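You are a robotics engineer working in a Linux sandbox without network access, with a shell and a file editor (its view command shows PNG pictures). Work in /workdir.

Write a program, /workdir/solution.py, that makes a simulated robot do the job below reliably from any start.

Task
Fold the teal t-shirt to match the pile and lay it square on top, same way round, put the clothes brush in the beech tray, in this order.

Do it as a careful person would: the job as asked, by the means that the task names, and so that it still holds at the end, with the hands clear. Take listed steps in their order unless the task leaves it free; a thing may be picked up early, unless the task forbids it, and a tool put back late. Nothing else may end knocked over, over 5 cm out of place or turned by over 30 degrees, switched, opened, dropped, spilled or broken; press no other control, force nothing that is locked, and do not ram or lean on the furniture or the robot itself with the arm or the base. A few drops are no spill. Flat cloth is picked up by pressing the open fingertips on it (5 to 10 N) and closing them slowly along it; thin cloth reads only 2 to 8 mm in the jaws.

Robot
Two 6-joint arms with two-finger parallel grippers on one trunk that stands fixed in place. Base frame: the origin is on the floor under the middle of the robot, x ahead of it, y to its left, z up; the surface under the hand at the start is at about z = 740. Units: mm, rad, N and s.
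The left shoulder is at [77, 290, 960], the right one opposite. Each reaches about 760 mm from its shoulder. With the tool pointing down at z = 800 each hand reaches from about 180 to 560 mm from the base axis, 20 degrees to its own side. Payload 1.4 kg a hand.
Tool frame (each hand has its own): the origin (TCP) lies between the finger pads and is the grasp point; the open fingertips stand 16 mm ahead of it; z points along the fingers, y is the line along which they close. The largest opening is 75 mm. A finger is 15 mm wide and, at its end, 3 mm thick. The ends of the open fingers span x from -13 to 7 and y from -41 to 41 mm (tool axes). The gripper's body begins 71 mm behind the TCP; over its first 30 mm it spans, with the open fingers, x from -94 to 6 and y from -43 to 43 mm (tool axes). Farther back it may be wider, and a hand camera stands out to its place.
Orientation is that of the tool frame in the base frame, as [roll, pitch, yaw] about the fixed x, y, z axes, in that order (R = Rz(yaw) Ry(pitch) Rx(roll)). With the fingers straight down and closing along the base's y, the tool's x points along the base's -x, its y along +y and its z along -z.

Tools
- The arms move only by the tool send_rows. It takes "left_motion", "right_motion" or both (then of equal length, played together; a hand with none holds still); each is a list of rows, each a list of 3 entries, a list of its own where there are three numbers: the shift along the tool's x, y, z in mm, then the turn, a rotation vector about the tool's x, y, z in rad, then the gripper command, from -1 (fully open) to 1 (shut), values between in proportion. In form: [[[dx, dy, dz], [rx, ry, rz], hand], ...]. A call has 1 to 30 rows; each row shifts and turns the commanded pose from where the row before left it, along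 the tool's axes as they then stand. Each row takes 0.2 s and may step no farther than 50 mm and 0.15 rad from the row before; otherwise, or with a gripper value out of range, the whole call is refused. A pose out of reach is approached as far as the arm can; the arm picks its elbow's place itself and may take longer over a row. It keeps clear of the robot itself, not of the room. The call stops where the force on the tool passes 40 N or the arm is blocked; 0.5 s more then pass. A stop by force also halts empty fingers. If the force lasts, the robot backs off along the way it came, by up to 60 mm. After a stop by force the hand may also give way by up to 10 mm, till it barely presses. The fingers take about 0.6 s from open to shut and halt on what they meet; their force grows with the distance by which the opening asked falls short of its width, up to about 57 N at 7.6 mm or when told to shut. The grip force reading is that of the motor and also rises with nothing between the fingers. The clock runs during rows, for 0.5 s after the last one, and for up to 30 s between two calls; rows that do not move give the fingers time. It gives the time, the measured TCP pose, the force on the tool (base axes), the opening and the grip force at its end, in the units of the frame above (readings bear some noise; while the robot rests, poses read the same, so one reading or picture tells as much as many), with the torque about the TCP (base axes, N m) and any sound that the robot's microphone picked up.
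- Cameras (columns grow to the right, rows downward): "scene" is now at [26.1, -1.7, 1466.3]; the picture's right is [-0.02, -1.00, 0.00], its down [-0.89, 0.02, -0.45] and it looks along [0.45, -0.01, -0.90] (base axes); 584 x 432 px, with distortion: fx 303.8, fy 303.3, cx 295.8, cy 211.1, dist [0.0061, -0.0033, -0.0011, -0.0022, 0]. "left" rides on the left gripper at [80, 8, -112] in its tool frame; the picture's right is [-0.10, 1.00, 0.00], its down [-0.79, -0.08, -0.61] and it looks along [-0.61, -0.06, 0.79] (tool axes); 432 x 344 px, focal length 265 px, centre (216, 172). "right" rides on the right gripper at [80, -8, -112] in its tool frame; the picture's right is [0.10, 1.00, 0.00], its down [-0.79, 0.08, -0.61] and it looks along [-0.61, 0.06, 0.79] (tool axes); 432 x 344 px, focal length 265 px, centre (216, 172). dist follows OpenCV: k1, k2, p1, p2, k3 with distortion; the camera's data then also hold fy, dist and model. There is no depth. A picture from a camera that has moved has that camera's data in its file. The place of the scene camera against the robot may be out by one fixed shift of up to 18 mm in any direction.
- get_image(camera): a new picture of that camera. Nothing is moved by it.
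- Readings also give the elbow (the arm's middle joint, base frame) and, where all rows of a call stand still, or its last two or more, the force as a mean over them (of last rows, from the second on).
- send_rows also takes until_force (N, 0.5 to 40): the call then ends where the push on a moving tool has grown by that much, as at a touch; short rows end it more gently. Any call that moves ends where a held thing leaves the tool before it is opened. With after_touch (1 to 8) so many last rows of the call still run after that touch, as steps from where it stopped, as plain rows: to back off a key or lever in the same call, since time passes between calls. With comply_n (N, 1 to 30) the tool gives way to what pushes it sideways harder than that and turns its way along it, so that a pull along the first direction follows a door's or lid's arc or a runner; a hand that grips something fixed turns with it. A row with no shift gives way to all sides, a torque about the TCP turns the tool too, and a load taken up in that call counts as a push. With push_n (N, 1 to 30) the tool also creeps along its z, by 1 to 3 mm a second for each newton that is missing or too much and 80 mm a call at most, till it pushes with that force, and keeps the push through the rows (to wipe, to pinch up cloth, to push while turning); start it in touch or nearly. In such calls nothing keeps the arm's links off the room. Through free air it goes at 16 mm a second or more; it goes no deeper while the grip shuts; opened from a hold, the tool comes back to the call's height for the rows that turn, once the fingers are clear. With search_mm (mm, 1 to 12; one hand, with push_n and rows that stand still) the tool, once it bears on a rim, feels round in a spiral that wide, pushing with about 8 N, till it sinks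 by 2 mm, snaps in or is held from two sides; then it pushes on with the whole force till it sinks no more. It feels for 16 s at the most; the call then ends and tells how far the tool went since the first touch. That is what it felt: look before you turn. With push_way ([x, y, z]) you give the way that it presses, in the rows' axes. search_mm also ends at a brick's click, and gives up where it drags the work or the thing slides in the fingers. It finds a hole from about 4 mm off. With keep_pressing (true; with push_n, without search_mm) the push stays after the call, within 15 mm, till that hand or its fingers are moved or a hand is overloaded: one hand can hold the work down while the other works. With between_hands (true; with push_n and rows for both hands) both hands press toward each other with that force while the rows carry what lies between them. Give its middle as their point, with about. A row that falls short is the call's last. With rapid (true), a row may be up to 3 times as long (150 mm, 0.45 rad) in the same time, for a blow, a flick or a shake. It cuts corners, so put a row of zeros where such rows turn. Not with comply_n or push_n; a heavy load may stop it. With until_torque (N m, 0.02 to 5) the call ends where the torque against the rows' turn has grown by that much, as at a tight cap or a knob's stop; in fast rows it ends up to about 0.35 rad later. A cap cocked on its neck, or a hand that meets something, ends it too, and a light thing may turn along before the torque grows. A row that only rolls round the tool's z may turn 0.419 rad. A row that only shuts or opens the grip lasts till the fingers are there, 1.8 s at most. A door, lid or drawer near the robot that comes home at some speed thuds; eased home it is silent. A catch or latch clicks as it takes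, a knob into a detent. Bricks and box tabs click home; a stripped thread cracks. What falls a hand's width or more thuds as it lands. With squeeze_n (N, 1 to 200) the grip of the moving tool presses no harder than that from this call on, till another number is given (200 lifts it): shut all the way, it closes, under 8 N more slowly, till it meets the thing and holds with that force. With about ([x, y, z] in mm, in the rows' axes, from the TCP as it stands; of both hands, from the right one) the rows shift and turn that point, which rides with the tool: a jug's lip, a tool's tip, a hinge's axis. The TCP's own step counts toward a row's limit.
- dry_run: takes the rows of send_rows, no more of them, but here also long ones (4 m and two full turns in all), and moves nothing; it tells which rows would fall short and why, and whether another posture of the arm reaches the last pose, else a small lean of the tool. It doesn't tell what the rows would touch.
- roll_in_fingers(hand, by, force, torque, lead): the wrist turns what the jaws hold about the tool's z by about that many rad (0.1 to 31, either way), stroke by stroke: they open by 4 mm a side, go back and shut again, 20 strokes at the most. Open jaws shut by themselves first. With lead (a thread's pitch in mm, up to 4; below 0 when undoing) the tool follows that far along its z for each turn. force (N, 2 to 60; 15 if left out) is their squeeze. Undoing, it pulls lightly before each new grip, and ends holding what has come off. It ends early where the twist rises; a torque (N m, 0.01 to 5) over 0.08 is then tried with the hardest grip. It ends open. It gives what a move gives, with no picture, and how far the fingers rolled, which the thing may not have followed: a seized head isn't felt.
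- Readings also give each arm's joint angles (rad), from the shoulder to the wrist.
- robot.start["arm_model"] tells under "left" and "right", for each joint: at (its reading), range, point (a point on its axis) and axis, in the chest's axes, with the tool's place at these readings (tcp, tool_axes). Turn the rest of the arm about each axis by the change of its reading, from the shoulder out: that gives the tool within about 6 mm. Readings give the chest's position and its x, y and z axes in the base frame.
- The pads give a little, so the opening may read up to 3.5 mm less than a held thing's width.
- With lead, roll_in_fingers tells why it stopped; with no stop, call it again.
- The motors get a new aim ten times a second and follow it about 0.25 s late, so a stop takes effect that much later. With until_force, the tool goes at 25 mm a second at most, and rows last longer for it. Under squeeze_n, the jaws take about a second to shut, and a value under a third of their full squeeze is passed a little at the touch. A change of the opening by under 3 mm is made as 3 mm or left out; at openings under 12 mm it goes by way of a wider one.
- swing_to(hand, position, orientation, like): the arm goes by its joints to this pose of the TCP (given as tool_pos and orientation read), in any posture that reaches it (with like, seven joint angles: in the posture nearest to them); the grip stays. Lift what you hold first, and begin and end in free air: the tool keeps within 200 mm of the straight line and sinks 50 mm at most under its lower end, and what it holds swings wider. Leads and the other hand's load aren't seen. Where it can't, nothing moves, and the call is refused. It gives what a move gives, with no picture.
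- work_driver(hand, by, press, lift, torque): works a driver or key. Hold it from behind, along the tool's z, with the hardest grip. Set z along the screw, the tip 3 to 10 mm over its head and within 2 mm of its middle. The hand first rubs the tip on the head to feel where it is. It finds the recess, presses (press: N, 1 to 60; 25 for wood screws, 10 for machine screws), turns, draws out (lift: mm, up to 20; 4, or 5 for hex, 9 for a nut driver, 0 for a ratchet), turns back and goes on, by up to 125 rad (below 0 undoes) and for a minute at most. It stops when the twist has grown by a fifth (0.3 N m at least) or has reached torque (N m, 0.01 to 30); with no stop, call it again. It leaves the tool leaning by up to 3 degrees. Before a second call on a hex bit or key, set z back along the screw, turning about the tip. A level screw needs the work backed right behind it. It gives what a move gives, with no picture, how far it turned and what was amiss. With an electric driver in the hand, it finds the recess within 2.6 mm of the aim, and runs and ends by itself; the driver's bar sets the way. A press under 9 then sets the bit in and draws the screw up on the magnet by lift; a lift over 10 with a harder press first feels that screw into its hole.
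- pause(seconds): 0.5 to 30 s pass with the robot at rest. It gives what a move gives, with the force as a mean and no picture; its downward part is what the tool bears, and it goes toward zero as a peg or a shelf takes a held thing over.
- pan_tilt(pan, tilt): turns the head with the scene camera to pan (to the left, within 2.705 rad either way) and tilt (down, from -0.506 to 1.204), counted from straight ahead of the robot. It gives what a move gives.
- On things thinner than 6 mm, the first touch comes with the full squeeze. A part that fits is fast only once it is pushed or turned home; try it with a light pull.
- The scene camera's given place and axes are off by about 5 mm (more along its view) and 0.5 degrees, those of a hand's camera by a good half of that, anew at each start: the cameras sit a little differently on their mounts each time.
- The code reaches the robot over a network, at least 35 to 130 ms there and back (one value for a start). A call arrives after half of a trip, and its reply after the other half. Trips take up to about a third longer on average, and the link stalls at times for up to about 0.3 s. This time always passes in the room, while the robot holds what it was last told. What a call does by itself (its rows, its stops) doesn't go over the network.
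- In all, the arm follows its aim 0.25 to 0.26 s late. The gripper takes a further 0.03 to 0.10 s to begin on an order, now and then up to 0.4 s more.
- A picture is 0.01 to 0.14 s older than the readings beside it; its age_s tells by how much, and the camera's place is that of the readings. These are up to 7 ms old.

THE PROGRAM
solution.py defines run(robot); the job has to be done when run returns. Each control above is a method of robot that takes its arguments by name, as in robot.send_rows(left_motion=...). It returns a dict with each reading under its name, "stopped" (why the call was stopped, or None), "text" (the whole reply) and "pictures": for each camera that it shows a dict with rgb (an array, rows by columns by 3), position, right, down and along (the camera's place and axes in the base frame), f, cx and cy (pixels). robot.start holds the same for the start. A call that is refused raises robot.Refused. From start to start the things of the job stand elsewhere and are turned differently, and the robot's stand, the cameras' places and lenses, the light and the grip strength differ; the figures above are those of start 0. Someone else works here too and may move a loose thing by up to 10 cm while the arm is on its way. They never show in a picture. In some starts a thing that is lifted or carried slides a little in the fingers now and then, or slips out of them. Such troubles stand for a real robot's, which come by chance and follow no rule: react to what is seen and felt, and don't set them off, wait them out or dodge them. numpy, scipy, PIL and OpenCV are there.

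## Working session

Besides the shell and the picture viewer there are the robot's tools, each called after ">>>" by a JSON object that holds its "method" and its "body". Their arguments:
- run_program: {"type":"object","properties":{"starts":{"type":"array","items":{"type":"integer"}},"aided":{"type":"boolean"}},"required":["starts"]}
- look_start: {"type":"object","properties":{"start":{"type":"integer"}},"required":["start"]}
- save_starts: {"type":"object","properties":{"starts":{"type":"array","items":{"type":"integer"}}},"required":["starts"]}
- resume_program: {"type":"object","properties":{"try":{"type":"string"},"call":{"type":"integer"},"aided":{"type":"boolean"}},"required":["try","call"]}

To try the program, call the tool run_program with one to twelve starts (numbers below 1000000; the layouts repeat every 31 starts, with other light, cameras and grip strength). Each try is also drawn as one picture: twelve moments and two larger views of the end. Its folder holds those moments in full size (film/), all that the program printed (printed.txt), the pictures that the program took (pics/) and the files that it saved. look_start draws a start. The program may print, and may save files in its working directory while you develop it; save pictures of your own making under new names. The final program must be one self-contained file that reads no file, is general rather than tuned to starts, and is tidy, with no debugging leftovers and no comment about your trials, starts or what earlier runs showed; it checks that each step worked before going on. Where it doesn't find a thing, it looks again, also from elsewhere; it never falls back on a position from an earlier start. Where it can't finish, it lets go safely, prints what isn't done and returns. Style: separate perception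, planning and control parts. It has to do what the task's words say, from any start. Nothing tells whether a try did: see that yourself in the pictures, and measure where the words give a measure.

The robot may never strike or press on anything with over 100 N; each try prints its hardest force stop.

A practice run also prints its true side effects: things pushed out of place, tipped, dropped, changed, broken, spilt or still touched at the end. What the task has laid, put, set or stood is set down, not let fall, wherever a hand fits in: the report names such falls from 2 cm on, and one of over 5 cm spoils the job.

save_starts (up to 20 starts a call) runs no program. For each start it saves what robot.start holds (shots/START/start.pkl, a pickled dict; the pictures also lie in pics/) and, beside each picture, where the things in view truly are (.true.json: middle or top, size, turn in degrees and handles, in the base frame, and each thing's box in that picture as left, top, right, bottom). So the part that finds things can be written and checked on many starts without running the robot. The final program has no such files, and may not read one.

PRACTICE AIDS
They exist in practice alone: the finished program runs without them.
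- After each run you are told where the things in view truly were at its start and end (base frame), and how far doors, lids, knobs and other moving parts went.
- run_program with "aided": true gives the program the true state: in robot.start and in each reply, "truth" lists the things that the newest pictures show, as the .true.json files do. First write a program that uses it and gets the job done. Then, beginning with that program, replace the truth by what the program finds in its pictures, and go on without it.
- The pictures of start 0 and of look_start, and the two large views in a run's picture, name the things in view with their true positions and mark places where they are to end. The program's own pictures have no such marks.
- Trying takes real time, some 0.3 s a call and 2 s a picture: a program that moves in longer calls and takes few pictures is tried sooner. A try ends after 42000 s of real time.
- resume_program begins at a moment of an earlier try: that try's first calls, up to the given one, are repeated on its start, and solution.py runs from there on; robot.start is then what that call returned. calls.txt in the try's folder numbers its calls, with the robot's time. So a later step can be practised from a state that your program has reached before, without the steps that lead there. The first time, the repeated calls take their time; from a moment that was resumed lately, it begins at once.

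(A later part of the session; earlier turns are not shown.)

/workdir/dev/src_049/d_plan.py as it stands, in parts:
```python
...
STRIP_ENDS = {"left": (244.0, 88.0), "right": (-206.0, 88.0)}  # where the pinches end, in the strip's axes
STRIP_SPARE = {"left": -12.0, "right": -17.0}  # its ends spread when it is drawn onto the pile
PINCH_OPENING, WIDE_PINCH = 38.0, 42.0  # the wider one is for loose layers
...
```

```bash
cd /workdir && cat src/a_head.py src/e_ctl.py
```

```text
"""Folds the teal t-shirt, lays it on the pile, then puts the clothes brush in the tray.

Lengths are in mm and angles in degrees, in the robot's base frame, unless a name says otherwise.
"""
import math
from dataclasses import dataclass, field, replace
from functools import reduce

import cv2
import numpy as np
from scipy.interpolate import PchipInterpolator
from scipy.ndimage import gaussian_filter1d, map_coordinates
from scipy.optimize import least_squares
from scipy.spatial import ConvexHull
from scipy.spatial.transform import Rotation

HANDS = ("left", "right")
SIDE = {"left": 1.0, "right": -1.0}
UP = np.array([0.0, 0.0, 1.0])
FULL_OPENING = 75.0
TABLE_Z = 740.0
CLOTH_Z = TABLE_Z + 3
PLATE_CORNER = np.array([152.7, 401.0, 910.0])  # the plate that carries the arms: x, |y|, z
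PLATE_REAR = -71.5
PILE_TOP = TABLE_Z + 38
TRAY_FLOOR = 5.0  # height over the table


class Trouble(Exception):
    """A step has not worked."""


def norm(v):
    return float(np.linalg.norm(v))


def unit(v):
    return np.asarray(v, float) / max(norm(v), 1e-9)


def way(angle):
    """The level unit vector of a heading."""
    return np.array([math.cos(math.radians(angle)), math.sin(math.radians(angle))])


def heading(v):
    return math.degrees(math.atan2(v[1], v[0]))


def wrap(angle, period=360.0):
    return (angle + period / 2) % period - period / 2


def at(xy, z):
    return np.array([xy[0], xy[1], z], float)


def turn(rotvec):
    return cv2.Rodrigues(np.asarray(rotvec, float))[0]


def rotvec_of(axes):
    return Rotation.from_matrix(axes).as_rotvec()


def tempered(misfits):
    """Misfits for a least-squares fit that pays little heed to the large ones."""
    return np.sign(misfits) * np.sqrt(np.log1p(misfits ** 2))


@dataclass
class Box:
    """A thing on the table. Its own axes run along its heading (on clothes, toward the collar) and to the left of it."""
    middle: np.ndarray
    heading: float
    size: tuple

    def at(self, middle, heading):
        return Box(np.array(middle, float), float(heading), self.size)

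    def toward(self, other, share):
        return self.at(self.middle + share * (other.middle - self.middle), self.heading + share * wrap(other.heading - self.heading))

    def axes(self):
        return np.array([way(self.heading), way(self.heading + 90)])

    def point(self, ahead, left):
        return self.middle + np.array([ahead, left]) @ self.axes()

    def local(self, points):
        return (points - self.middle) @ self.axes().T

    def corners(self, margin=0.0):
        a, b = np.array(self.size) / 2 + margin
        return np.array([self.point(a, b), self.point(-a, b), self.point(-a, -b), self.point(a, -b)])

    def rim(self, margin=0.0):
        corners = self.corners(margin)
        return np.linspace(corners, np.roll(corners, 1, axis=0), 12).reshape(-1, 2)

    def distance(self, points):
        """How far points lie outside the box; below zero inside it."""
        out = np.abs(self.local(points)) - np.array(self.size) / 2
        return np.linalg.norm(np.maximum(out, 0), axis=-1) + np.minimum(out.max(-1), 0)


# ---------------------------------------------------------------------------------------------
# Control: moving the arms
# ---------------------------------------------------------------------------------------------

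SQUEEZE = 50.0  # N
TOUCH = 20.0  # N: more than the joints' friction makes of the force reading


class Hands:
    """Plays ways on the robot. aim is each hand's last goal as a true pose; told and sent are poses as they are read."""

    def __init__(self, robot):
        self.robot = robot
        self.reply = robot.start
        self.calibration = {h: Calibration(h) for h in HANDS}
        self.told = {h: self.reading(h) for h in HANDS}
        self.aim, self.sent = dict(self.told), dict(self.told)
        self.drag = {h: np.zeros(4) for h in HANDS}
        self.jaws = {h: 0.0 if self.grip_force(h) > 5 else min(self.opening(h), FULL_OPENING) for h in HANDS}

    def reading(self, hand):
        axes = Rotation.from_euler("xyz", self.reply[hand + "_orientation"]).as_matrix()
        return np.array(self.reply[hand + "_tool_pos"], float) + axes @ FINGERTIP, axes

    def pose(self, hand):
        return self.calibration[hand].true_pose(*self.reading(hand))

    def tip(self, hand):
        return self.pose(hand)[0]

    def opening(self, hand):
        return self.reply[hand + "_opening"]

    def grip_force(self, hand):
        return self.reply[hand + "_grasp_force"]

    def loft(self, hand):
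        """By how much a hand in free air rests higher over its aim than friction accounts for."""
        return float(np.clip(self.tip(hand)[2] - self.aim[hand][0][2] - 3, 0, 10))

    def move(self, *stops):
        """Takes the hands through the stops."""
        hands = [h for h in HANDS if any(h in stop.tips for stop in stops)]
        course = [{h: (*self.told[h], self.jaws[h]) for h in hands}]
        for stop in stops:
            course += self.leg(course[-1], stop)
        course, setbacks = course[1:], 0
        while course:
            size = math.ceil(len(course) / math.ceil(len(course) / 30))
            part, course = course[:size], course[size:]
            if not self.send(part):
                setbacks += 1
                course = self.rejoin(part, course, setbacks)

    def leg(self, start, stop):
        """The poses, row by row, that lead from start to a stop."""
        other = next((Arm(h, *self.aim[h]) for h in HANDS if h not in stop.tips), None)
        wishes = {h: stop.axes.get(h, self.aim[h][1]) for h in stop.tips}
        axes = settle(stop.tips, wishes, stop.free, stop.floor, other)[0]
        self.aim.update({h: (np.array(stop.tips[h], float), axes[h]) for h in axes})

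        def eased(poses):
            tips = {h: poses[h][0] for h in stop.tips}
            axes = settle(tips, {h: poses[h][1] for h in tips}, stop.free, stop.floor - 10, other)[0]
            return {h: (tips[h], axes[h]) for h in tips}

        end = dict(start)
        for h, pose in eased({h: self.calibration[h].read_pose(*self.aim[h]) for h in axes}).items():
            end[h] = (*Arm(h, *pose).braced(stop.loads.get(h, np.zeros(3))), start[h][2] if stop.opening is None else stop.opening)
        poses = [start]
        for pose in self.between(start, end, min(stop.pace, 41), stop.rows):
            if not stop.loads and min(pose[h][0][2] for h in stop.tips) > stop.floor + 8:
                pose.update({h: (*better, pose[h][2]) for h, better in eased(pose).items()})
            poses += self.between(poses[-1], pose, 42, 1, 0.13)
        return poses[1:]

    @staticmethod
    def between(start, end, pace, rows, turn_pace=0.12):
        turns = {h: rotvec_of(start[h][1].T @ end[h][1]) for h in start}
        for h in start:
            travel = norm(end[h][0] - start[h][0]) + 17 * norm(turns[h])
            rows = max(rows, math.ceil(travel / pace), math.ceil(norm(turns[h]) / turn_pace))
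        return [{h: (start[h][0] + t * (end[h][0] - start[h][0]), start[h][1] @ turn(t * turns[h]),
                     start[h][2] + t * (end[h][2] - start[h][2])) for h in start} for t in np.arange(1, rows + 1) / rows]

    def send(self, poses, **options):
        """One call of rows. Tells whether they were all played in full."""
        motion = {}
        for h in poses[0]:
            rows = []
            for *wanted, self.jaws[h] in (pose[h] for pose in poses):
                (last_tip, last_axes), (tip, axes) = self.sent[h], self.lead(h, *wanted)
                shift = last_axes.T @ (tip - axes @ FINGERTIP - last_tip) + FINGERTIP
                grip = float(np.clip(1 - 2 * self.jaws[h] / FULL_OPENING, -1, 1))
                rows.append([shift.tolist(), rotvec_of(last_axes.T @ axes).tolist(), grip])
                self.told[h], self.sent[h] = wanted, (tip, axes)
            motion[h + "_motion"] = rows
        self.reply = self.robot.send_rows(squeeze_n=SQUEEZE, **motion, **options)
        short = [h for h in poses[0] if self.reply["stopped"] or h + " hand out of reach" in self.reply["text"]]
        for h in short:
            self.told[h] = self.sent[h] = self.reading(h)
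            self.drag[h] = np.zeros(4)
        return not short

    def lead(self, hand, tip, axes):
        """The pose to send for a wanted one: ahead of it by what friction holds the moving joints back."""
        arm = Arm(hand, tip, axes)
        moved = arm.main_joints - Arm(hand, *self.told[hand]).main_joints
        self.drag[hand] = np.clip(self.drag[hand] + np.clip(moved / 0.012, -0.5, 0.5), -1, 1)
        return arm.nudged((JOINT_LAG * self.drag[hand] - JOINT_SAG))

    def rejoin(self, part, rest, setbacks):
        """After a call that fell short: the poses that lead from where the hands are on along their way."""
        here = {h: (*self.told[h], self.jaws[h]) for h in part[0]}
        gaps = [max(norm(here[h][0] - pose[h][0]) for h in here) for pose in part]
        if setbacks > 3 or min(gaps) > 60 or "blocked" in (self.reply["stopped"] or ""):
            self.aim.update({h: self.pose(h) for h in here})
            raise Trouble("an arm could not follow its way")
        if self.reply["stopped"]:
            rest = part[min(int(np.argmin(gaps)) + 1, len(part) - 1):] + rest
        return self.between(here, rest[0], 30, 1) + rest[1:] if rest else []

    def pinch(self, places, axes, opening, top=TABLE_Z, clear=18.0, press=6.0):
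        """Presses the open fingertips on the cloth at the places and closes them along it."""
        places = {h: places[h] + axes[h][:2, 0] * np.clip(30 * axes[h][2, 0], -7, 7) for h in places}

        def over(height, offsets=None):
            return {h: at(places[h], top + height) + (offsets[h] if offsets else 0) for h in places}

        self.move(Stop(over(clear + 45), axes, opening, pace=48), Stop(over(clear), axes, pace=18))
        trim = {h: at(np.clip(0.6 * (places[h] - self.tip(h)[:2]), -6, 6), -0.6 * self.loft(h)) for h in places}
        firm, light = ({h: part * press * UP for h in places} for part in (1.0, 0.8))
        self.move(Stop(over(4, trim), axes, pace=6), Stop(over(3, trim), axes, pace=8, loads=light),
                  Stop(over(-1, trim), axes, 15, rows=math.ceil((opening - 15) / 6), loads=firm),
                  Stop(over(0, trim), axes, 0, loads=firm), Stop(over(3, trim), axes, rows=3, loads=light))

    def slide(self, places, axes, shift, press=5.0):
        """Presses the open fingertips on the cloth at the places and slides it over the table."""
        def over(height, moved=0.0):
            return {h: at(places[h] + moved * shift, TABLE_Z + height) for h in places}

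        loads = {h: press * UP for h in places}
        self.move(Stop(over(65), axes, PINCH_OPENING, pace=48), Stop(over(18), axes, pace=18), Stop(over(4), axes, pace=6), Stop(over(2), axes, loads=loads, rows=2),
                  Stop(over(2, 1), axes, pace=8, loads=loads), Stop(over(20, 1), axes, pace=8), Stop(over(70, 1), axes))

    def feel_table(self, stop):
        """The heights at which the fingertips are read when they touch the table under a stop."""
        self.move(replace(stop, tips={h: at(tip, TABLE_Z - 2 - self.loft(h)) for h, tip in stop.tips.items()}, pace=4))
        return {h: self.tip(h)[2] for h in stop.tips}

    def skim(self, groups, way_off):
        """Moves just above the table, group by group, and makes up for the height by which each group ends off.

        The hands feel for the table at the end of the first group. Where one is kept from its way, both go straight up.
        """
        self.move(*groups[0])
        loft = {h: self.loft(h) for h in groups[0][-1].tips}
        level = {h: z + 2 - SKIM_Z for h, z in self.feel_table(groups[0][-1]).items()}
        trim = {h: level[h] - loft[h] for h in level}
        hindered = max(level.values()) > 13
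        for stops in groups[1:]:
            if hindered:
                break
            self.move(*[replace(stop, tips={h: tip + trim[h] * UP for h, tip in stop.tips.items()}) for stop in stops])
            for h, tip in stops[-1].tips.items():
                off = self.tip(h) - tip - level[h] * UP
                trim[h] = float(np.clip(trim[h] - off[2] * (0.7 if off[2] > 0 else 0.3), level[h] - loft[h] - 8, level[h] + 3))
                hindered |= off[2] > 14 or norm(off) > 30
        self.move(*([Stop({h: at(self.tip(h), 860) for h in level}, pace=20)] if hindered else way_off))

    def lower(self, stop):
        """Takes the hands gently down to a stop. Tells whether nothing has held them up."""
        self.move(replace(stop, pace=8))
        return all(self.tip(h)[2] - tip[2] < 12 for h, tip in stop.tips.items())

    def let_go(self, hands, opening, rise=60.0):
        """Opens the fingers where they are and draws them off."""
        self.move(Stop({h: self.aim[h][0] + 3 * UP for h in hands}, opening=opening, rows=3),
                  Stop({h: self.aim[h][0] + rise * unit(UP - self.aim[h][1][:, 2]) for h in hands}, pace=15))

    def set_down(self):
        """Lowers whatever the hands hold until it is borne, and lets go of it."""
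        hands = [h for h in HANDS if self.jaws[h] < self.opening(h) - 0.5 and self.grip_force(h) > 5]
        if hands:
            here = {h: (*self.told[h], self.jaws[h]) for h in hands}
            low = {h: (at(tip, min(tip[2], TABLE_Z + 22)), axes, jaws) for h, (tip, axes, jaws) in here.items()}
            self.send(self.between(here, low, 20, 1), until_force=TOUCH)
            self.aim.update({h: self.pose(h) for h in hands})
            self.let_go(hands, 60)

    def park(self):
        """Takes both hands up and aside, out of the scene camera's view of the table."""
        rest = {h: np.array([330.0, 350 * SIDE[h], 1090.0]) for h in HANDS}
        hands = [h for h in HANDS if norm(self.aim[h][0] - rest[h]) > 1]
        if hands:
            self.move(Stop({h: np.maximum(self.aim[h][0], (270, -np.inf, 880)) for h in hands}, pace=45),
                      Stop({h: rest[h] for h in hands}, {h: tool_axes(10 * SIDE[h], 40) for h in hands}, pace=48))
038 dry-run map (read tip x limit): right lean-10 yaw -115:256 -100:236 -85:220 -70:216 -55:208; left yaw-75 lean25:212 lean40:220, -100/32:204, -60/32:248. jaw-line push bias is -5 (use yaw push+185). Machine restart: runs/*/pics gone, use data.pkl
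039 (skew V, slide sleeve, jaw skew +4): near piles + layout 16 OK. new: 2 pile not put back, 7 brush stuck at handover, 19 brush not moved, 9 knob pushed (brush rest), 18 tray dragged
039 causes: 7 close-view colour threshold; 19 brush moved during descent & lies on its side (finder must accept); 18 follow_tray false None + put-back too low hooked tray; 9 low carry swept knob, yaw flipped 180 at tray heading 90; 2 skim aborts in return push. tools/pics.py COLS RUN:start:n
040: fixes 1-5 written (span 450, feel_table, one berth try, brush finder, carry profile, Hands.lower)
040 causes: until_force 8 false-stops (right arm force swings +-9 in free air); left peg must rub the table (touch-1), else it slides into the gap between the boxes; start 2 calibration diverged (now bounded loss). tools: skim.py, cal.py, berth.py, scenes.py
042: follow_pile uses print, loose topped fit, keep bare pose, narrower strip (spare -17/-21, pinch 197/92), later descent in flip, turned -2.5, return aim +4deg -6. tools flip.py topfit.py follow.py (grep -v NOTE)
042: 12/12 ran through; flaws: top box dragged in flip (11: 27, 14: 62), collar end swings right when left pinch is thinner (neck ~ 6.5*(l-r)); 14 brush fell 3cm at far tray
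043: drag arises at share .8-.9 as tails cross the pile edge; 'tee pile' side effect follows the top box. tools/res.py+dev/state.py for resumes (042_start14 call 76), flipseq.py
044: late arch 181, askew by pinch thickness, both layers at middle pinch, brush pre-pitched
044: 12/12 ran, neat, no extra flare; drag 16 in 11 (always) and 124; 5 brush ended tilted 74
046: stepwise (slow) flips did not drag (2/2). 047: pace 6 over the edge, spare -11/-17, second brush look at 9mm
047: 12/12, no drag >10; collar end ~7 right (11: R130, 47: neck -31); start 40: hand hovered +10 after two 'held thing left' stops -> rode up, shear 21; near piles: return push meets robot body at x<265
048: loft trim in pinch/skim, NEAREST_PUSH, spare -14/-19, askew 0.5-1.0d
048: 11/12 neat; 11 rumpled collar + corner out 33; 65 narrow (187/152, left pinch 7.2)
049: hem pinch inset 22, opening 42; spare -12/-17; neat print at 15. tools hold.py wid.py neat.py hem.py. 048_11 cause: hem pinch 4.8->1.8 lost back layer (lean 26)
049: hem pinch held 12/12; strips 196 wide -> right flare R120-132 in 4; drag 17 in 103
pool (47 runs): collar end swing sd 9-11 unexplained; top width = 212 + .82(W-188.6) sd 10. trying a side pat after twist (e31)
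```

```bash
cd /workdir && sed -i 's/STRIP_SPARE = {"left": -12.0, "right": -17.0}/STRIP_SPARE = {"left": -15.0, "right": -21.0}/' src/d_plan.py && grep -n "^STRIP_SPARE" src/d_plan.py && sh mk.sh && ls runs | sed 's/_start/ /' | awk '{a[$1]=a[$1]" "$2} END{for(k in a) print k":"a[k]}' | sort | tail -14; cat tools/pool.py tools/pool2.py tools/neat.py
```

```text
16:STRIP_SPARE = {"left": -15.0, "right": -21.0}  # its ends spread when it is drawn onto the pile
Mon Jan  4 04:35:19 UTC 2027
039: 0 10 11 14 15 16 18 19 2 6 7 9
040: 0 10 11 15 18 19 2 5 6 7 9 93
041: 1 10 11 12 15 17 19 2 3 6 8 9
042: 0 1 11 12 13 14 16 18 19 2 3 4
043: 14
044: 11 124 13 14 155 2 3 42 45 5 7 93
045: 11
046: 11
047: 11 124 14 37 39 40 41 46 47 48 5 50
048: 11 40 47 63 64 65 66 69 72 74 75 80
049: 103 104 11 135 166 186 65 73 78 81 96 97
050: 97
051: 135
052: 97
import sys;sys.path.insert(0,'/workdir/tools')
from show import *
import solution
solution.log=lambda *a:None
sh=lambda x:next((t for t in x['truth'] if t['name'].startswith('teal')),None)
rows=[]
for d in runs(sys.argv[1]):
    r=int(d[14:17]);L=open(d+'/log.txt').read()
    D=pickle.load(open(d+'/data.pkl','rb'));x=pick(D,'strip');v=View(Camera(x['pic'],x['fix']));o0=find_shirt(v,find_pile(View(Camera(D[1]['pic'],x['fix']))));o=v.lifted(o0,STRIP_Z);s=measure_strip(o,77)
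    E=np.array([strip_edges(o,s,a) for a in (190,-5,-190)]);W=E[:,1]-E[:,0];cat=s.local(v.lifted(print_place(v,o0),752))[1]
    p=dict(re.findall(r'PINCH (\w).* ([\d.]+)\n',L));l,rr=float(p['l']),float(p['r'])
    ask={44:-0.3-1.2*np.clip(l-rr,-2,2),47:-0.3-1.2*np.clip(l-rr,-2,2)}.get(r,0.5-np.clip(l-rr,-2,2))
    m=re.search(r'NOTE askew (\S+)',L);ask=float(m.group(1)) if m else ask
    seen=eval(re.findall(r'SEEN pile (Box.*)',L[:L.index('fold_onto')])[-1]);B0=boxes(pick(D,'berth'))[0]
    n=pick(D,'laid')['n'];y=next((y for y in D if y['cam']=='scene' and y['n']>=n and len(boxes(y))==2 and sh(y)),None)
    if y is None: continue
    B=boxes(y)[0];t=sh(y);c=B.local(np.array(t['corners'])[:,:2]);c=[c[np.argmax(c@q)] for q in ((1,1),(1,-1),(-1,1),(-1,-1))];nk=B.local(np.array(t['neck'][:2]))
    rows.append([r,num(d),*W,cat,l,rr,ask,B0.local(s.point(-235,0))[1],wrap(s.heading-B0.heading),B0.local(seen.point(-107,0))[1],wrap(seen.heading-B0.heading),c[0][1],-c[1][1],c[2][1],-c[3][1],nk[1],nk[0],B.local(np.array(t['centre'][:2]))[1],(c[2][0]+c[3][0])/2,B0.local(boxes(pick(D,'laid'))[0].middle)[0] if len(boxes(pick(D,'laid')))==2 else 0])
np.save('/workdir/dev/pool.npy',rows)
import numpy as np
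np.set_printoptions(linewidth=200,suppress=True,precision=2)
A=np.load('/workdir/dev/pool.npy');A=A[~((A[:,0]==48)&(A[:,1]==11))]
N='run k Wc Wm Wh cat l r ask hemoff sang seenoff seenang Lt Rt Lf Rf neck necka cy folda drag'.split();V=dict(zip(N,A.T))
V['top']=V['Lt']+V['Rt'];V['fold']=V['Lf']+V['Rf'];V['d']=np.clip(V['l']-V['r'],-2,2);V['tc']=(V['Lt']-V['Rt'])/2;V['fc']=(V['Lf']-V['Rf'])/2
print(len(A),' '.join(f'{k} {v.mean():.1f}±{v.std():.1f};' for k,v in list(V.items())[2:]))
def reg(y,xs):
    X=np.column_stack([V[x]-V[x].mean() for x in xs]);b=np.linalg.lstsq(X,V[y]-V[y].mean(),rcond=None)[0];res=V[y]-V[y].mean()-X@b;se=np.sqrt(np.diag(np.linalg.inv(X.T@X))*res.var()*len(X)/(len(X)-len(xs)-1))
    print(y,'sd %.1f -> %.1f:'%(V[y].std(),res.std()),' '.join(f'{x} {a:.2f}±{s:.2f}' for x,a,s in zip(xs,b,se)))
if __name__=='__main__':
  for y in('Rt','Lt','top','tc','neck','cy','fc','fold'): reg(y,['Wm','l','r','ask','hemoff','sang','seenoff'])
  reg('drag',['Wm','Wh','l','r'])
  for lo,hi in((0,183),(183,189),(189,194),(194,230)):
    m=(V['Wm']>lo)&(V['Wm']<=hi);print(lo,hi,m.sum(),*[f'{k} {V[k][m].mean():.0f}[{V[k][m].min():.0f},{V[k][m].max():.0f}]' for k in('Lt','Rt','top','fold','neck','drag')])
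"""neat.py RUNS: the program's own measures of the packet in its last picture"""
import sys;sys.path.insert(0,'/workdir/tools')
from show import *
import solution
solution.log=lambda *a:None
for r in sys.argv[1].split(','):
  out=[]
  for d in runs(r):
    L=open(d+'/log.txt').read();p=eval(re.findall(r'SEEN pile (Box.*)',L)[-1])
    D=pickle.load(open(d+'/data.pkl','rb'));x=[y for y in D if y['cam']=='scene' and 'return_pile' in y['tag']][-1];v=View(Camera(x['pic'],x['fix']))
    O=v.outlines(v.teal,2000,12);s=TOPPED_PILE.silhouette(v,p.middle,p.heading)
    o=v.outlines(v.teal,2000,4)[0];e=v.true_edge(o)
    out.append('%d:%.0f/%.0f'%(num(d),max(beyond(o,s).max() for o in O),-beyond(e,o).min()))
  print(r,' '.join(out))
```

```bash
cd /workdir && cat src/b_see.py
```

```text
# ---------------------------------------------------------------------------------------------
# Perception
# ---------------------------------------------------------------------------------------------

OUTLINE_SHORTFALL = 1.5  # by which the cloth's outline in a scene picture lies inside its edge


class Camera:
    """The place, axes and lens with which a picture was taken."""

    def __init__(self, picture, fix=np.zeros(6)):
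        self.rgb = np.array(picture["rgb"], np.float32)
        self.eye = np.array(picture["position"], float) + fix[:3]
        self.axes = turn(fix[3:]) @ np.array([picture["right"], picture["down"], picture["along"]], float).T
        self.focal = np.array([picture["f"], picture.get("fy", picture["f"])])
        self.centre = np.array([picture["cx"], picture["cy"]])
        self.dist = picture.get("dist", [0.0] * 5)

    def pixels(self, points):
        local = (points - self.eye) @ self.axes
        x, y = (np.clip(local[..., i] / np.maximum(local[..., 2], 1.0), -2, 2) for i in (0, 1))
        k1, k2, p1, p2, k3 = self.dist
        r = x * x + y * y
        swell = 1 + r * (k1 + r * (k2 + r * k3))
        bent = [x * swell + 2 * p1 * x * y + p2 * (r + 2 * x * x), y * swell + 2 * p2 * x * y + p1 * (r + 2 * y * y)]
        return np.stack(bent, -1) * self.focal + self.centre

    def colours(self, points):
        """The colours seen toward a two-dimensional array of points; NaN outside the picture."""
        return cv2.remap(self.rgb, self.pixels(points).astype(np.float32), None, cv2.INTER_LINEAR, borderValue=(math.nan,) * 3)

    def rays(self, pixels):
        """Directions toward pixels, for a lens without distortion."""
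        return np.column_stack([(pixels - self.centre) / self.focal, np.ones(len(pixels))]) @ self.axes.T


def plate_edge(picture):
    """Rays from the scene camera to the rim of the robot's dark plate, each with the rim's true place and outward direction."""
    camera = Camera(picture)
    front, side, top = PLATE_CORNER
    rim = [(x, y, s, 0) for y in np.arange(40 - side, side - 39, 12) for x, s in ((front, 1), (PLATE_REAR, -1))]
    rim += [(x, s * side, 0, s) for x in np.arange(PLATE_REAR + 12, front - 11, 4) for s in (-1, 1)]
    points, outward = np.array([at(r[:2], top) for r in rim]), np.array([at(r[2:], 0) for r in rim])
    steps = np.arange(-40, 40.1, 0.25)
    grey = camera.colours(points[:, None] + steps[:, None] * outward[:, None]).mean(2)
    blur = lambda width, order: np.nan_to_num(gaussian_filter1d(grey, width, order=order, mode="nearest"))
    rise, rows = blur(4, 1), np.arange(len(grey))
    peak = (rise / (blur(12, 0) + 10)).argmax(1)
    peak = np.where(np.abs(np.arange(len(steps)) - peak[:, None]) < 10, rise, 0).argmax(1)
    deep, inner, outer = (np.nan_to_num(grey[rows, np.clip(peak + d, 0, len(steps) - 1)]) for d in (-40, -14, 14))
    good = (outer > 1.2 * inner + 4) & (inner < 1.8 * np.nanmedian(grey[:, :40]))
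    good &= (np.abs(inner - deep) < 0.25 * (outer - inner)) & (np.abs(steps[peak]) < 35)
    return (points + steps[peak, None] * outward - camera.eye)[good], points[good], outward[good]


def aim_scene_camera(pictures):
    """The shift and turn of the scene camera that bring the robot's plate to where its pictures show it."""
    rays, points, outward = (np.vstack(part) for part in zip(*map(plate_edge, pictures)))
    doubt = np.array([9.0, 9.0, 6.0, 0.005, 0.005, 0.005])

    def misfit(fix, slack):
        eye, turned = np.array(pictures[0]["position"]) + fix[:3], rays @ turn(fix[3:]).T
        gaps = ((eye + turned * (PLATE_CORNER[2] - eye[2]) / turned[:, 2:] - points) * outward).sum(1) / slack
        return np.concatenate([0.7 * tempered(gaps), fix / doubt])

    fix = np.zeros(6)
    for slack in (12.0, 5.0, 2.0, 1.0):
        fix = least_squares(misfit, fix, x_scale=doubt, args=(slack,)).x
    return fix


class View:
    """A picture redrawn as a part of the table seen from straight above, with masks of what lies there."""

    def __init__(self, camera, low=(120.0, -720.0), high=(900.0, 760.0), step=1.5):
        self.eye, self.low, self.step = camera.eye, np.array(low, float), step
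        y, x = np.mgrid[low[1]:high[1]:step, low[0]:high[0]:step]
        self.grid = np.stack([x, y], -1)
        rgb = camera.colours(np.stack([x, y, np.full_like(x, CLOTH_Z)], -1))
        self.seen = np.isfinite(rgb[..., 0])
        if self.eye[0] < PLATE_CORNER[0] and self.eye[2] > PLATE_CORNER[2] + 100:
            over = self.lifted(self.grid, PLATE_CORNER[2])
            self.seen &= (over[..., 0] > PLATE_CORNER[0] + 2) | (np.abs(over[..., 1]) > PLATE_CORNER[1] + 2)
        rgb = cv2.GaussianBlur(np.nan_to_num(rgb, nan=100.0), (0, 0), 1.0) + 6
        greyish = self.seen & (rgb.min(2) > 0.75 * rgb.max(2)) & (rgb.max(2) < 235)
        if greyish.any():
            cast = np.median(rgb[greyish], axis=0)
            rgb = rgb * cast.mean() / cast
        red, green, blue = np.moveaxis(rgb, -1, 0)
        self.brightness = rgb.mean(2)
        self.vivid = 1 - rgb.min(2) / rgb.max(2)
        self.redness = (red - green) / np.maximum(red - blue, 1)
        self.teal = self.seen & (green > 1.45 * red) & (blue > 0.76 * green) & (blue < 1.3 * green)
        self.warm = self.seen & (red > 1.3 * blue) & (red > green) & (green > blue)

    def lifted(self, points, z):
        """Where things that seem to lie at these places of the table are, if they are at height z."""
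        return self.eye[:2] + (points - self.eye[:2]) * (self.eye[2] - z) / (self.eye[2] - CLOTH_Z)

    def dropped(self, points, z):
        """Where on the table points at height z seem to lie."""
        return self.eye[:2] + (points - self.eye[:2]) * (self.eye[2] - CLOTH_Z) / (self.eye[2] - z)

    def sample(self, layer, points):
        cells = np.round((np.asarray(points) - self.low) / self.step).astype(int)
        return layer[np.clip(cells[..., 1], 0, layer.shape[0] - 1), np.clip(cells[..., 0], 0, layer.shape[1] - 1)]

    def outlines(self, mask, least_area, neck=6.0):
        """The outlines of a mask's patches, largest first, with links narrower than neck cut."""
        size = 2 * round(neck / self.step / 2) + 1
        mask = cv2.morphologyEx(mask.astype(np.uint8), cv2.MORPH_CLOSE, np.ones((3, 3), np.uint8))
        cv2.drawContours(mask, cv2.findContours(mask, cv2.RETR_EXTERNAL, cv2.CHAIN_APPROX_NONE)[0], -1, 1, cv2.FILLED)
        mask = cv2.morphologyEx(mask, cv2.MORPH_OPEN, cv2.getStructuringElement(cv2.MORPH_ELLIPSE, (size, size)))
        found = [self.low + self.step * c[:, 0] for c in cv2.findContours(mask, cv2.RETR_EXTERNAL, cv2.CHAIN_APPROX_NONE)[0]]
        return sorted((o for o in found if area(o) > least_area), key=area, reverse=True)

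    def true_edge(self, outline):
        """The part of an outline that is not merely the edge of what the camera sees."""
        inner = cv2.erode(self.seen.astype(np.uint8), np.ones((7, 7), np.uint8), borderValue=0)
        return outline[self.sample(inner, outline) > 0]


def area(outline):
    return cv2.contourArea(outline.astype(np.float32))


def bounding_box(outline):
    """The smallest box round an outline, headed along its longer side."""
    middle, (a, b), angle = cv2.minAreaRect(outline.astype(np.float32))
    return Box(np.array(middle), wrap(angle + 90 * (b > a), 180), (max(a, b), min(a, b)))


def beyond(points, corners):
    """How far each point lies outside the convex hull of the corners; below zero inside it."""
    planes = ConvexHull(corners).equations
    return (points @ planes[:, :2].T + planes[:, 2]).max(-1)


@dataclass
class Shape:
    """A thing's size, the corners and heights that make its silhouette, and how far its edge may stray from that."""
    size: tuple
    heights: tuple
    corners: tuple = None
    stray: float = 3.0

    def silhouette(self, view, middle, heading):
        box = Box(middle, heading, self.size)
        corners = np.array([box.point(*c) for c in self.corners]) if self.corners else box.corners()
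        return np.vstack([view.dropped(corners, TABLE_Z + z) for z in self.heights])

    def fit(self, view, outline, guess):
        """Moves the silhouette from a guess onto an outline. Also gives the share of it that the outline bears out."""
        points = view.true_edge(outline)[::2]
        pose = np.array([*guess.middle, guess.heading])

        def gaps(pose, points):
            return beyond(points, self.silhouette(view, pose[:2], pose[2]))

        for slack in np.maximum((15.0, 6.0, 3.0), self.stray):
            near = points[np.abs(gaps(pose, points)) < 4 * slack]
            if len(near) > 12:
                pose = least_squares(lambda p: np.append(gaps(p, near), (p[:2] - guess.middle) / 4), pose, loss="cauchy", f_scale=slack).x
        borne = (np.abs(gaps(pose, points)) < 6 + self.stray).sum() * 2.2 * view.step
        return Box(pose[:2], pose[2], self.size), borne / ConvexHull(self.silhouette(view, pose[:2], pose[2])).area

    def fits(self, view, outlines, weight=1.0):
        """The thing's place on each outline that suits it, with a score."""
        for outline in outlines:
            box = bounding_box(view.lifted(outline, TABLE_Z + np.mean(self.heights)))
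            if 0.6 < box.size[0] / self.size[0] < 1.45 and box.size[1] < self.size[1] + 80:
                box, share = self.fit(view, outline, box)
                if share > 0.5:
                    yield box, weight * min(share, 1.0)


def best(fits):
    """The place with the highest score, or None."""
    return max(fits, key=lambda fit: fit[1], default=(None, 0))[0]


PILE = Shape((234.0, 204.0), (20, 30), ((118, 103), (-113, 95), (-116, -105), (108, -110)))
TOPPED_PILE = Shape(PILE.size, (30, 60), ((114, 110), (-116, 100), (-116, -100), (114, -110)), 12.0)
TRAY = Shape((191.0, 102.0), (11, 29))
BRUSH = Shape((118.0, 43.0), (22, 39))
TIPPED_BRUSH = Shape((118.0, 43.0), (6, 40), ((59, 9), (-59, 9), (-59, -9), (59, -9)))


def find_tray(view):
    outlines = [o for o in view.outlines(view.warm, 9000) if area(o) < 32000]
    return best(TRAY.fits(view, outlines))


def follow_tray(view, guess):
    """The tray near a guess, of which the view may show only parts, or None."""
    outlines = view.outlines(view.warm & (guess.distance(view.grid) < 60), 150)
    if not outlines:
        return None
    tray = TRAY.fit(view, np.vstack(outlines), guess)[0]
    gaps = beyond(view.grid, TRAY.silhouette(view, tray.middle, tray.heading))
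    agreeing = (view.warm & (gaps < 6)).sum()
    disagreeing = (view.seen & ~view.warm & (gaps < -8)).sum() + (view.warm & (gaps > 6) & (gaps < 60)).sum()
    return tray if agreeing > 4 * disagreeing and norm(tray.middle - guess.middle) < 35 else None


def find_brush(view):
    """The brush, by the wood of its back, which is redder than that of the tray."""
    surely, likely = (view.outlines(view.warm & (view.redness > least) & (view.redness < 0.8), 1200, 12) for least in (0.565, 0.51))
    return best([*BRUSH.fits(view, surely), *BRUSH.fits(view, likely, 0.88), *TIPPED_BRUSH.fits(view, surely + likely, 0.8)])


def print_place(view, outline):
    """The middle of the pale print within a garment's outline, or None."""
    inside = cv2.fillPoly(np.zeros(view.seen.shape, np.uint8), [((outline - view.low) / view.step).astype(np.int32)], 1)
    patches = view.outlines((inside > 0) & view.seen & ~view.teal, 800, 12)
    return patches[0].mean(0) if patches else None


def find_pile(view):
    """The pile of folded shirts, headed away from the print on its top."""
    for outline in view.outlines(view.teal, 25000, 20)[::-1]:
        box = bounding_box(view.lifted(outline, PILE_TOP))
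        if box.size[0] < 300:
            mark = print_place(view, outline)
            collar = 0.0 if mark is None else heading(box.middle - view.lifted(mark, PILE_TOP))
            return follow_pile(view, [box.at(box.middle, collar + wrap(box.heading - collar, 90))])
    return None


def follow_pile(view, guesses, shape=PILE, strip=None):
    """The pile near one of the guesses (the likeliest first), apart from the strip if one lies there, or None."""
    outlines = view.outlines(view.teal & (strip is None or strip.distance(view.grid) > 6), 15000, 8)
    fits = []
    for rank, guess in enumerate(guesses if outlines else []):
        outline = max(outlines, key=lambda o: cv2.pointPolygonTest(o.astype(np.float32), guess.middle.tolist(), True))
        mark = print_place(view, outline)
        for box, share in (shape.fit(view, outline, guess.at(guess.middle, guess.heading + t)) for t in (0, -15, 15)):
            behind = 0.0 if mark is None else -box.local(view.lifted(mark, TABLE_Z + max(shape.heights)))[0]
            if share > 0.35:
                fits.append((box, share + min(behind, 45) / 200 - rank / 200))  # the outline alone is nearly square
    return best(fits)


def find_shirt(view, pile):
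    """The outline of the loose shirt, counterclockwise, or None."""
    off_pile = beyond(view.grid, PILE.silhouette(view, pile.middle, pile.heading)) > 8
    outlines = view.outlines(view.teal & off_pile, 30000, 8)
    if not outlines:
        return None
    return outlines[0] if cv2.contourArea(outlines[0].astype(np.float32), True) > 0 else outlines[0][::-1]


def edge_point(outline, corner_heading, distance):
    """A point of an outline and the inward heading there, a distance on (counterclockwise) from its outermost corner."""
    path = np.roll(outline, -int(np.argmax(outline @ way(corner_heading))), axis=0)[::int(np.sign(distance))]
    reach = np.maximum.accumulate(np.linalg.norm(path - path[0], axis=1))
    before, point, after = (path[np.abs(reach - abs(distance) - d) < 8].mean(0) for d in (-45, 0, 10))
    return point, heading(after - before) + 90 * np.sign(distance)


def strip_edges(outline, strip, ahead):
    """How far to the left of a strip's axis its right and its left edge lie at a station."""
    local = strip.local(outline)
    across = local[np.abs(local[:, 0] - ahead) < 15, 1]
    middle = (across.min() + across.max()) / 2
    return np.median(across[across <= middle]), np.median(across[across >= middle])


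def measure_strip(outline, about):
    """The box along the middle line of the shirt with its sides folded under, headed roughly as given."""
    box = bounding_box(outline)
    box = box.at(box.middle, about + wrap(box.heading - about, 180))
    stations = np.linspace(-0.42, 0.36, 12) * box.size[0]
    edges = np.array([strip_edges(outline, box, s) for s in stations])
    slope, offset = np.polyfit(stations, edges.mean(1), 1)
    box = box.at(box.point(0, offset), box.heading + math.degrees(math.atan(slope)))
    ahead = box.local(outline)[:, 0]
    hem, collar = np.percentile(ahead, (4, 99))
    return Box(box.point((hem + collar) / 2, 0), box.heading, (collar - hem, float(np.diff(edges).max())))


def find_clutter(view, brush):
    """Points of the table on which something other than the clothes and the brush lies."""
    usual = cv2.medianBlur(np.clip(view.brightness, 0, 255).astype(np.uint8), 61)
    odd = view.seen & ((view.vivid > 0.35) | (view.brightness < 0.75 * usual))
    known = cv2.dilate(view.teal.astype(np.uint8), np.ones((25, 25), np.uint8)) > 0
    known |= beyond(view.grid, np.vstack([BRUSH.silhouette(view, brush.middle, brush.heading), brush.corners()])) < 20
    return np.vstack([np.empty((0, 2)), *view.outlines(odd & ~known, 150, 9)])


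def gap_field(outline, margin=300):
    """A function that tells how far points lie outside an outline; below zero inside it."""
    low = outline.min(0) - margin
    inside = cv2.fillPoly(np.zeros((np.ptp(outline, axis=0)[::-1] + 2 * margin).astype(int), np.uint8), [np.round(outline - low).astype(np.int32)], 1)
    gaps = cv2.GaussianBlur(cv2.distanceTransform(1 - inside, cv2.DIST_L2, 0) - cv2.distanceTransform(inside, cv2.DIST_L2, 0), (0, 0), 1.5)
    return lambda points: map_coordinates(gaps, (points - low).T[::-1], float, order=1, mode="nearest")


class Sight:
    """A hand camera's picture, with the arm's posture as it was read. Places are in tool axes, from the fingertips."""

    def __init__(self, picture, arm, opening):
        self.picture, self.arm, self.camera = picture, arm, Camera(picture)
        self.eye = (self.camera.eye - arm.tip) @ arm.axes
        self.finger_ends = np.array([[8.0, s * (opening / 2 + 1.5), 0.0] for s in (-1, 1)])

    def pixels(self, places):
        return np.round(self.camera.pixels(self.arm.tip + places @ self.arm.axes.T)).astype(np.int32)

    def rays(self, pixels):
        return self.camera.rays(pixels) @ self.arm.axes

    def hidden(self, laden=False):
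        """The part of the picture that the hand fills, and with laden the brush in it."""
        mask = np.zeros(self.camera.rgb.shape[:2], np.uint8)
        mask[int(0.68 * len(mask)):] = 1
        for end, side in zip(self.pixels(self.finger_ends), (-1, 1)):
            cv2.fillPoly(mask, [(end + np.array([(-14, -16), (16, -16), (125, 110), (-24, 110)]) * (side, 1)).astype(np.int32)], 1)
        if laden:
            cv2.fillPoly(mask, [self.pixels(np.array([(72, 25, -24), (72, -25, -24), (-72, -25, -24), (-72, 25, -24)]))], 1)
        return mask > 0

    def cloth_edge(self):
        """Rays to where teal ends."""
        red, green, _ = np.moveaxis(cv2.GaussianBlur(self.camera.rgb, (0, 0), 1.3) + 25, -1, 0)
        edge = cv2.Canny(np.clip(400 * (green - red) / green + 30, 0, 255).astype(np.uint8), 60, 110, L2gradient=True)
        return self.rays(np.argwhere((edge > 0) & ~self.hidden())[::4, ::-1])


def finger_rays(sights):
    """Rays to the ends of the two fingers, which stay in place through sights taken at one opening."""
    green = cv2.GaussianBlur(np.median([sight.camera.rgb[..., 1] for sight in sights], axis=0), (0, 0), 0.8)
    ends = []
    for column, row in sights[0].pixels(sights[0].finger_ends) - 14:
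        patch = green[row:row + 36, column:column + 29]
        _, parts = cv2.connectedComponents((patch < (np.percentile(patch, 10) + np.median(patch[:6])) / 2).astype(np.uint8))
        finger = np.argwhere(parts == np.bincount(parts[-8:].ravel(), minlength=2)[1:].argmax() + 1)
        ends.append(finger[:8].mean(0)[::-1] + (column, row - 1) if len(finger) else (column + 14, row + 14))
    return sights[0].rays(np.array(ends))


def strike(eye, rays, z):
    """Where rays from an eye meet the level z."""
    return (eye + rays * (z - eye[2]) / rays[:, 2:])[:, :2]


class Calibration:
    """How far a hand and its camera truly lie from where they are read."""

    MOUNT_DOUBT = np.array([2.0, 2.0, 3.0, 0.0035, 0.0035, 0.0035])

    def __init__(self, hand):
        self.hand = hand
        upright = [Arm(hand, at(arm_base(hand) + reach * way(0), TABLE_Z), tool_axes()) for reach in (240, 340, 440)]
        self.upright_shifts = np.array([arm.flaws()[:, :3] for arm in upright])  # here the readings are nearly true
        self.mount, self.sizes = np.zeros(6), np.zeros(len(upright[0].flaws()))

    def learn(self, sights, weights, outline):
        """Finds the sizes of the arm's flaws with which the sights show the shirt on its known outline. Tells whether they then do."""
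        gap, fingers = gap_field(outline), finger_rays(sights)
        edges = [(sight, sight.arm.flaws(), sight.cloth_edge()) for sight in sights]

        def gaps(mount, sizes):
            for sight, flaws, rays in edges:
                tip, axes = sight.arm.changed(sizes @ flaws)
                rays = rays @ (axes @ turn(mount[3:])).T
                yield gap(strike(tip + axes @ (sight.eye + mount[:3]), rays, CLOTH_Z + 1)) - OUTLINE_SHORTFALL

        def misfit(guess, slack):
            mount, sizes = guess[:6] * self.MOUNT_DOUBT, guess[6:]
            ends = strike(sights[0].eye + mount[:3], fingers @ turn(mount[3:]).T, 0) - sights[0].finger_ends[:, :2]
            parts = [guess, 4 * tempered(ends.ravel() / 2), ((sizes @ self.upright_shifts - (0, 0, 0.8)) / (7, 7, 1)).ravel()]
            for off, weight in zip(gaps(mount, sizes), weights):
                parts.append(8 * weight / math.sqrt(len(off) + 30) * off / np.hypot(off, slack))  # the edges of other things do not pull
            return np.concatenate(parts)

        guess = np.zeros(6 + len(self.sizes))
        for slack in (26.0, 13.0, 7.0):
            guess = least_squares(misfit, guess, args=(slack,), ftol=1e-5, max_nfev=60).x
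        self.mount, self.sizes = guess[:6] * self.MOUNT_DOUBT, guess[6:]
        return np.count_nonzero(np.abs(np.concatenate([*gaps(self.mount, self.sizes)])) < 5) > 0.33 * sum(len(rays) for *_, rays in edges)

    def true_pose(self, tip, axes):
        arm = Arm(self.hand, tip, axes)
        return arm.changed(self.sizes @ arm.flaws())

    def read_pose(self, tip, axes):
        """What is read when the hand truly has this pose."""
        wanted = Arm(self.hand, tip, axes)
        for _ in range(2):
            tip, axes = wanted.changed(-self.sizes @ Arm(self.hand, tip, axes).flaws())
        return tip, axes

    def camera(self, sight, laden):
        """The camera of a sight as it truly stood, blind where the hand is in its way."""
        tip, axes = self.true_pose(sight.arm.tip, sight.arm.axes)
        shift = tip + axes @ (sight.eye + self.mount[:3]) - sight.camera.eye
        camera = Camera(sight.picture, np.concatenate([shift, rotvec_of(axes @ turn(self.mount[3:]) @ sight.arm.axes.T)]))
        camera.rgb[sight.hidden(laden)] = math.nan
        return camera
```

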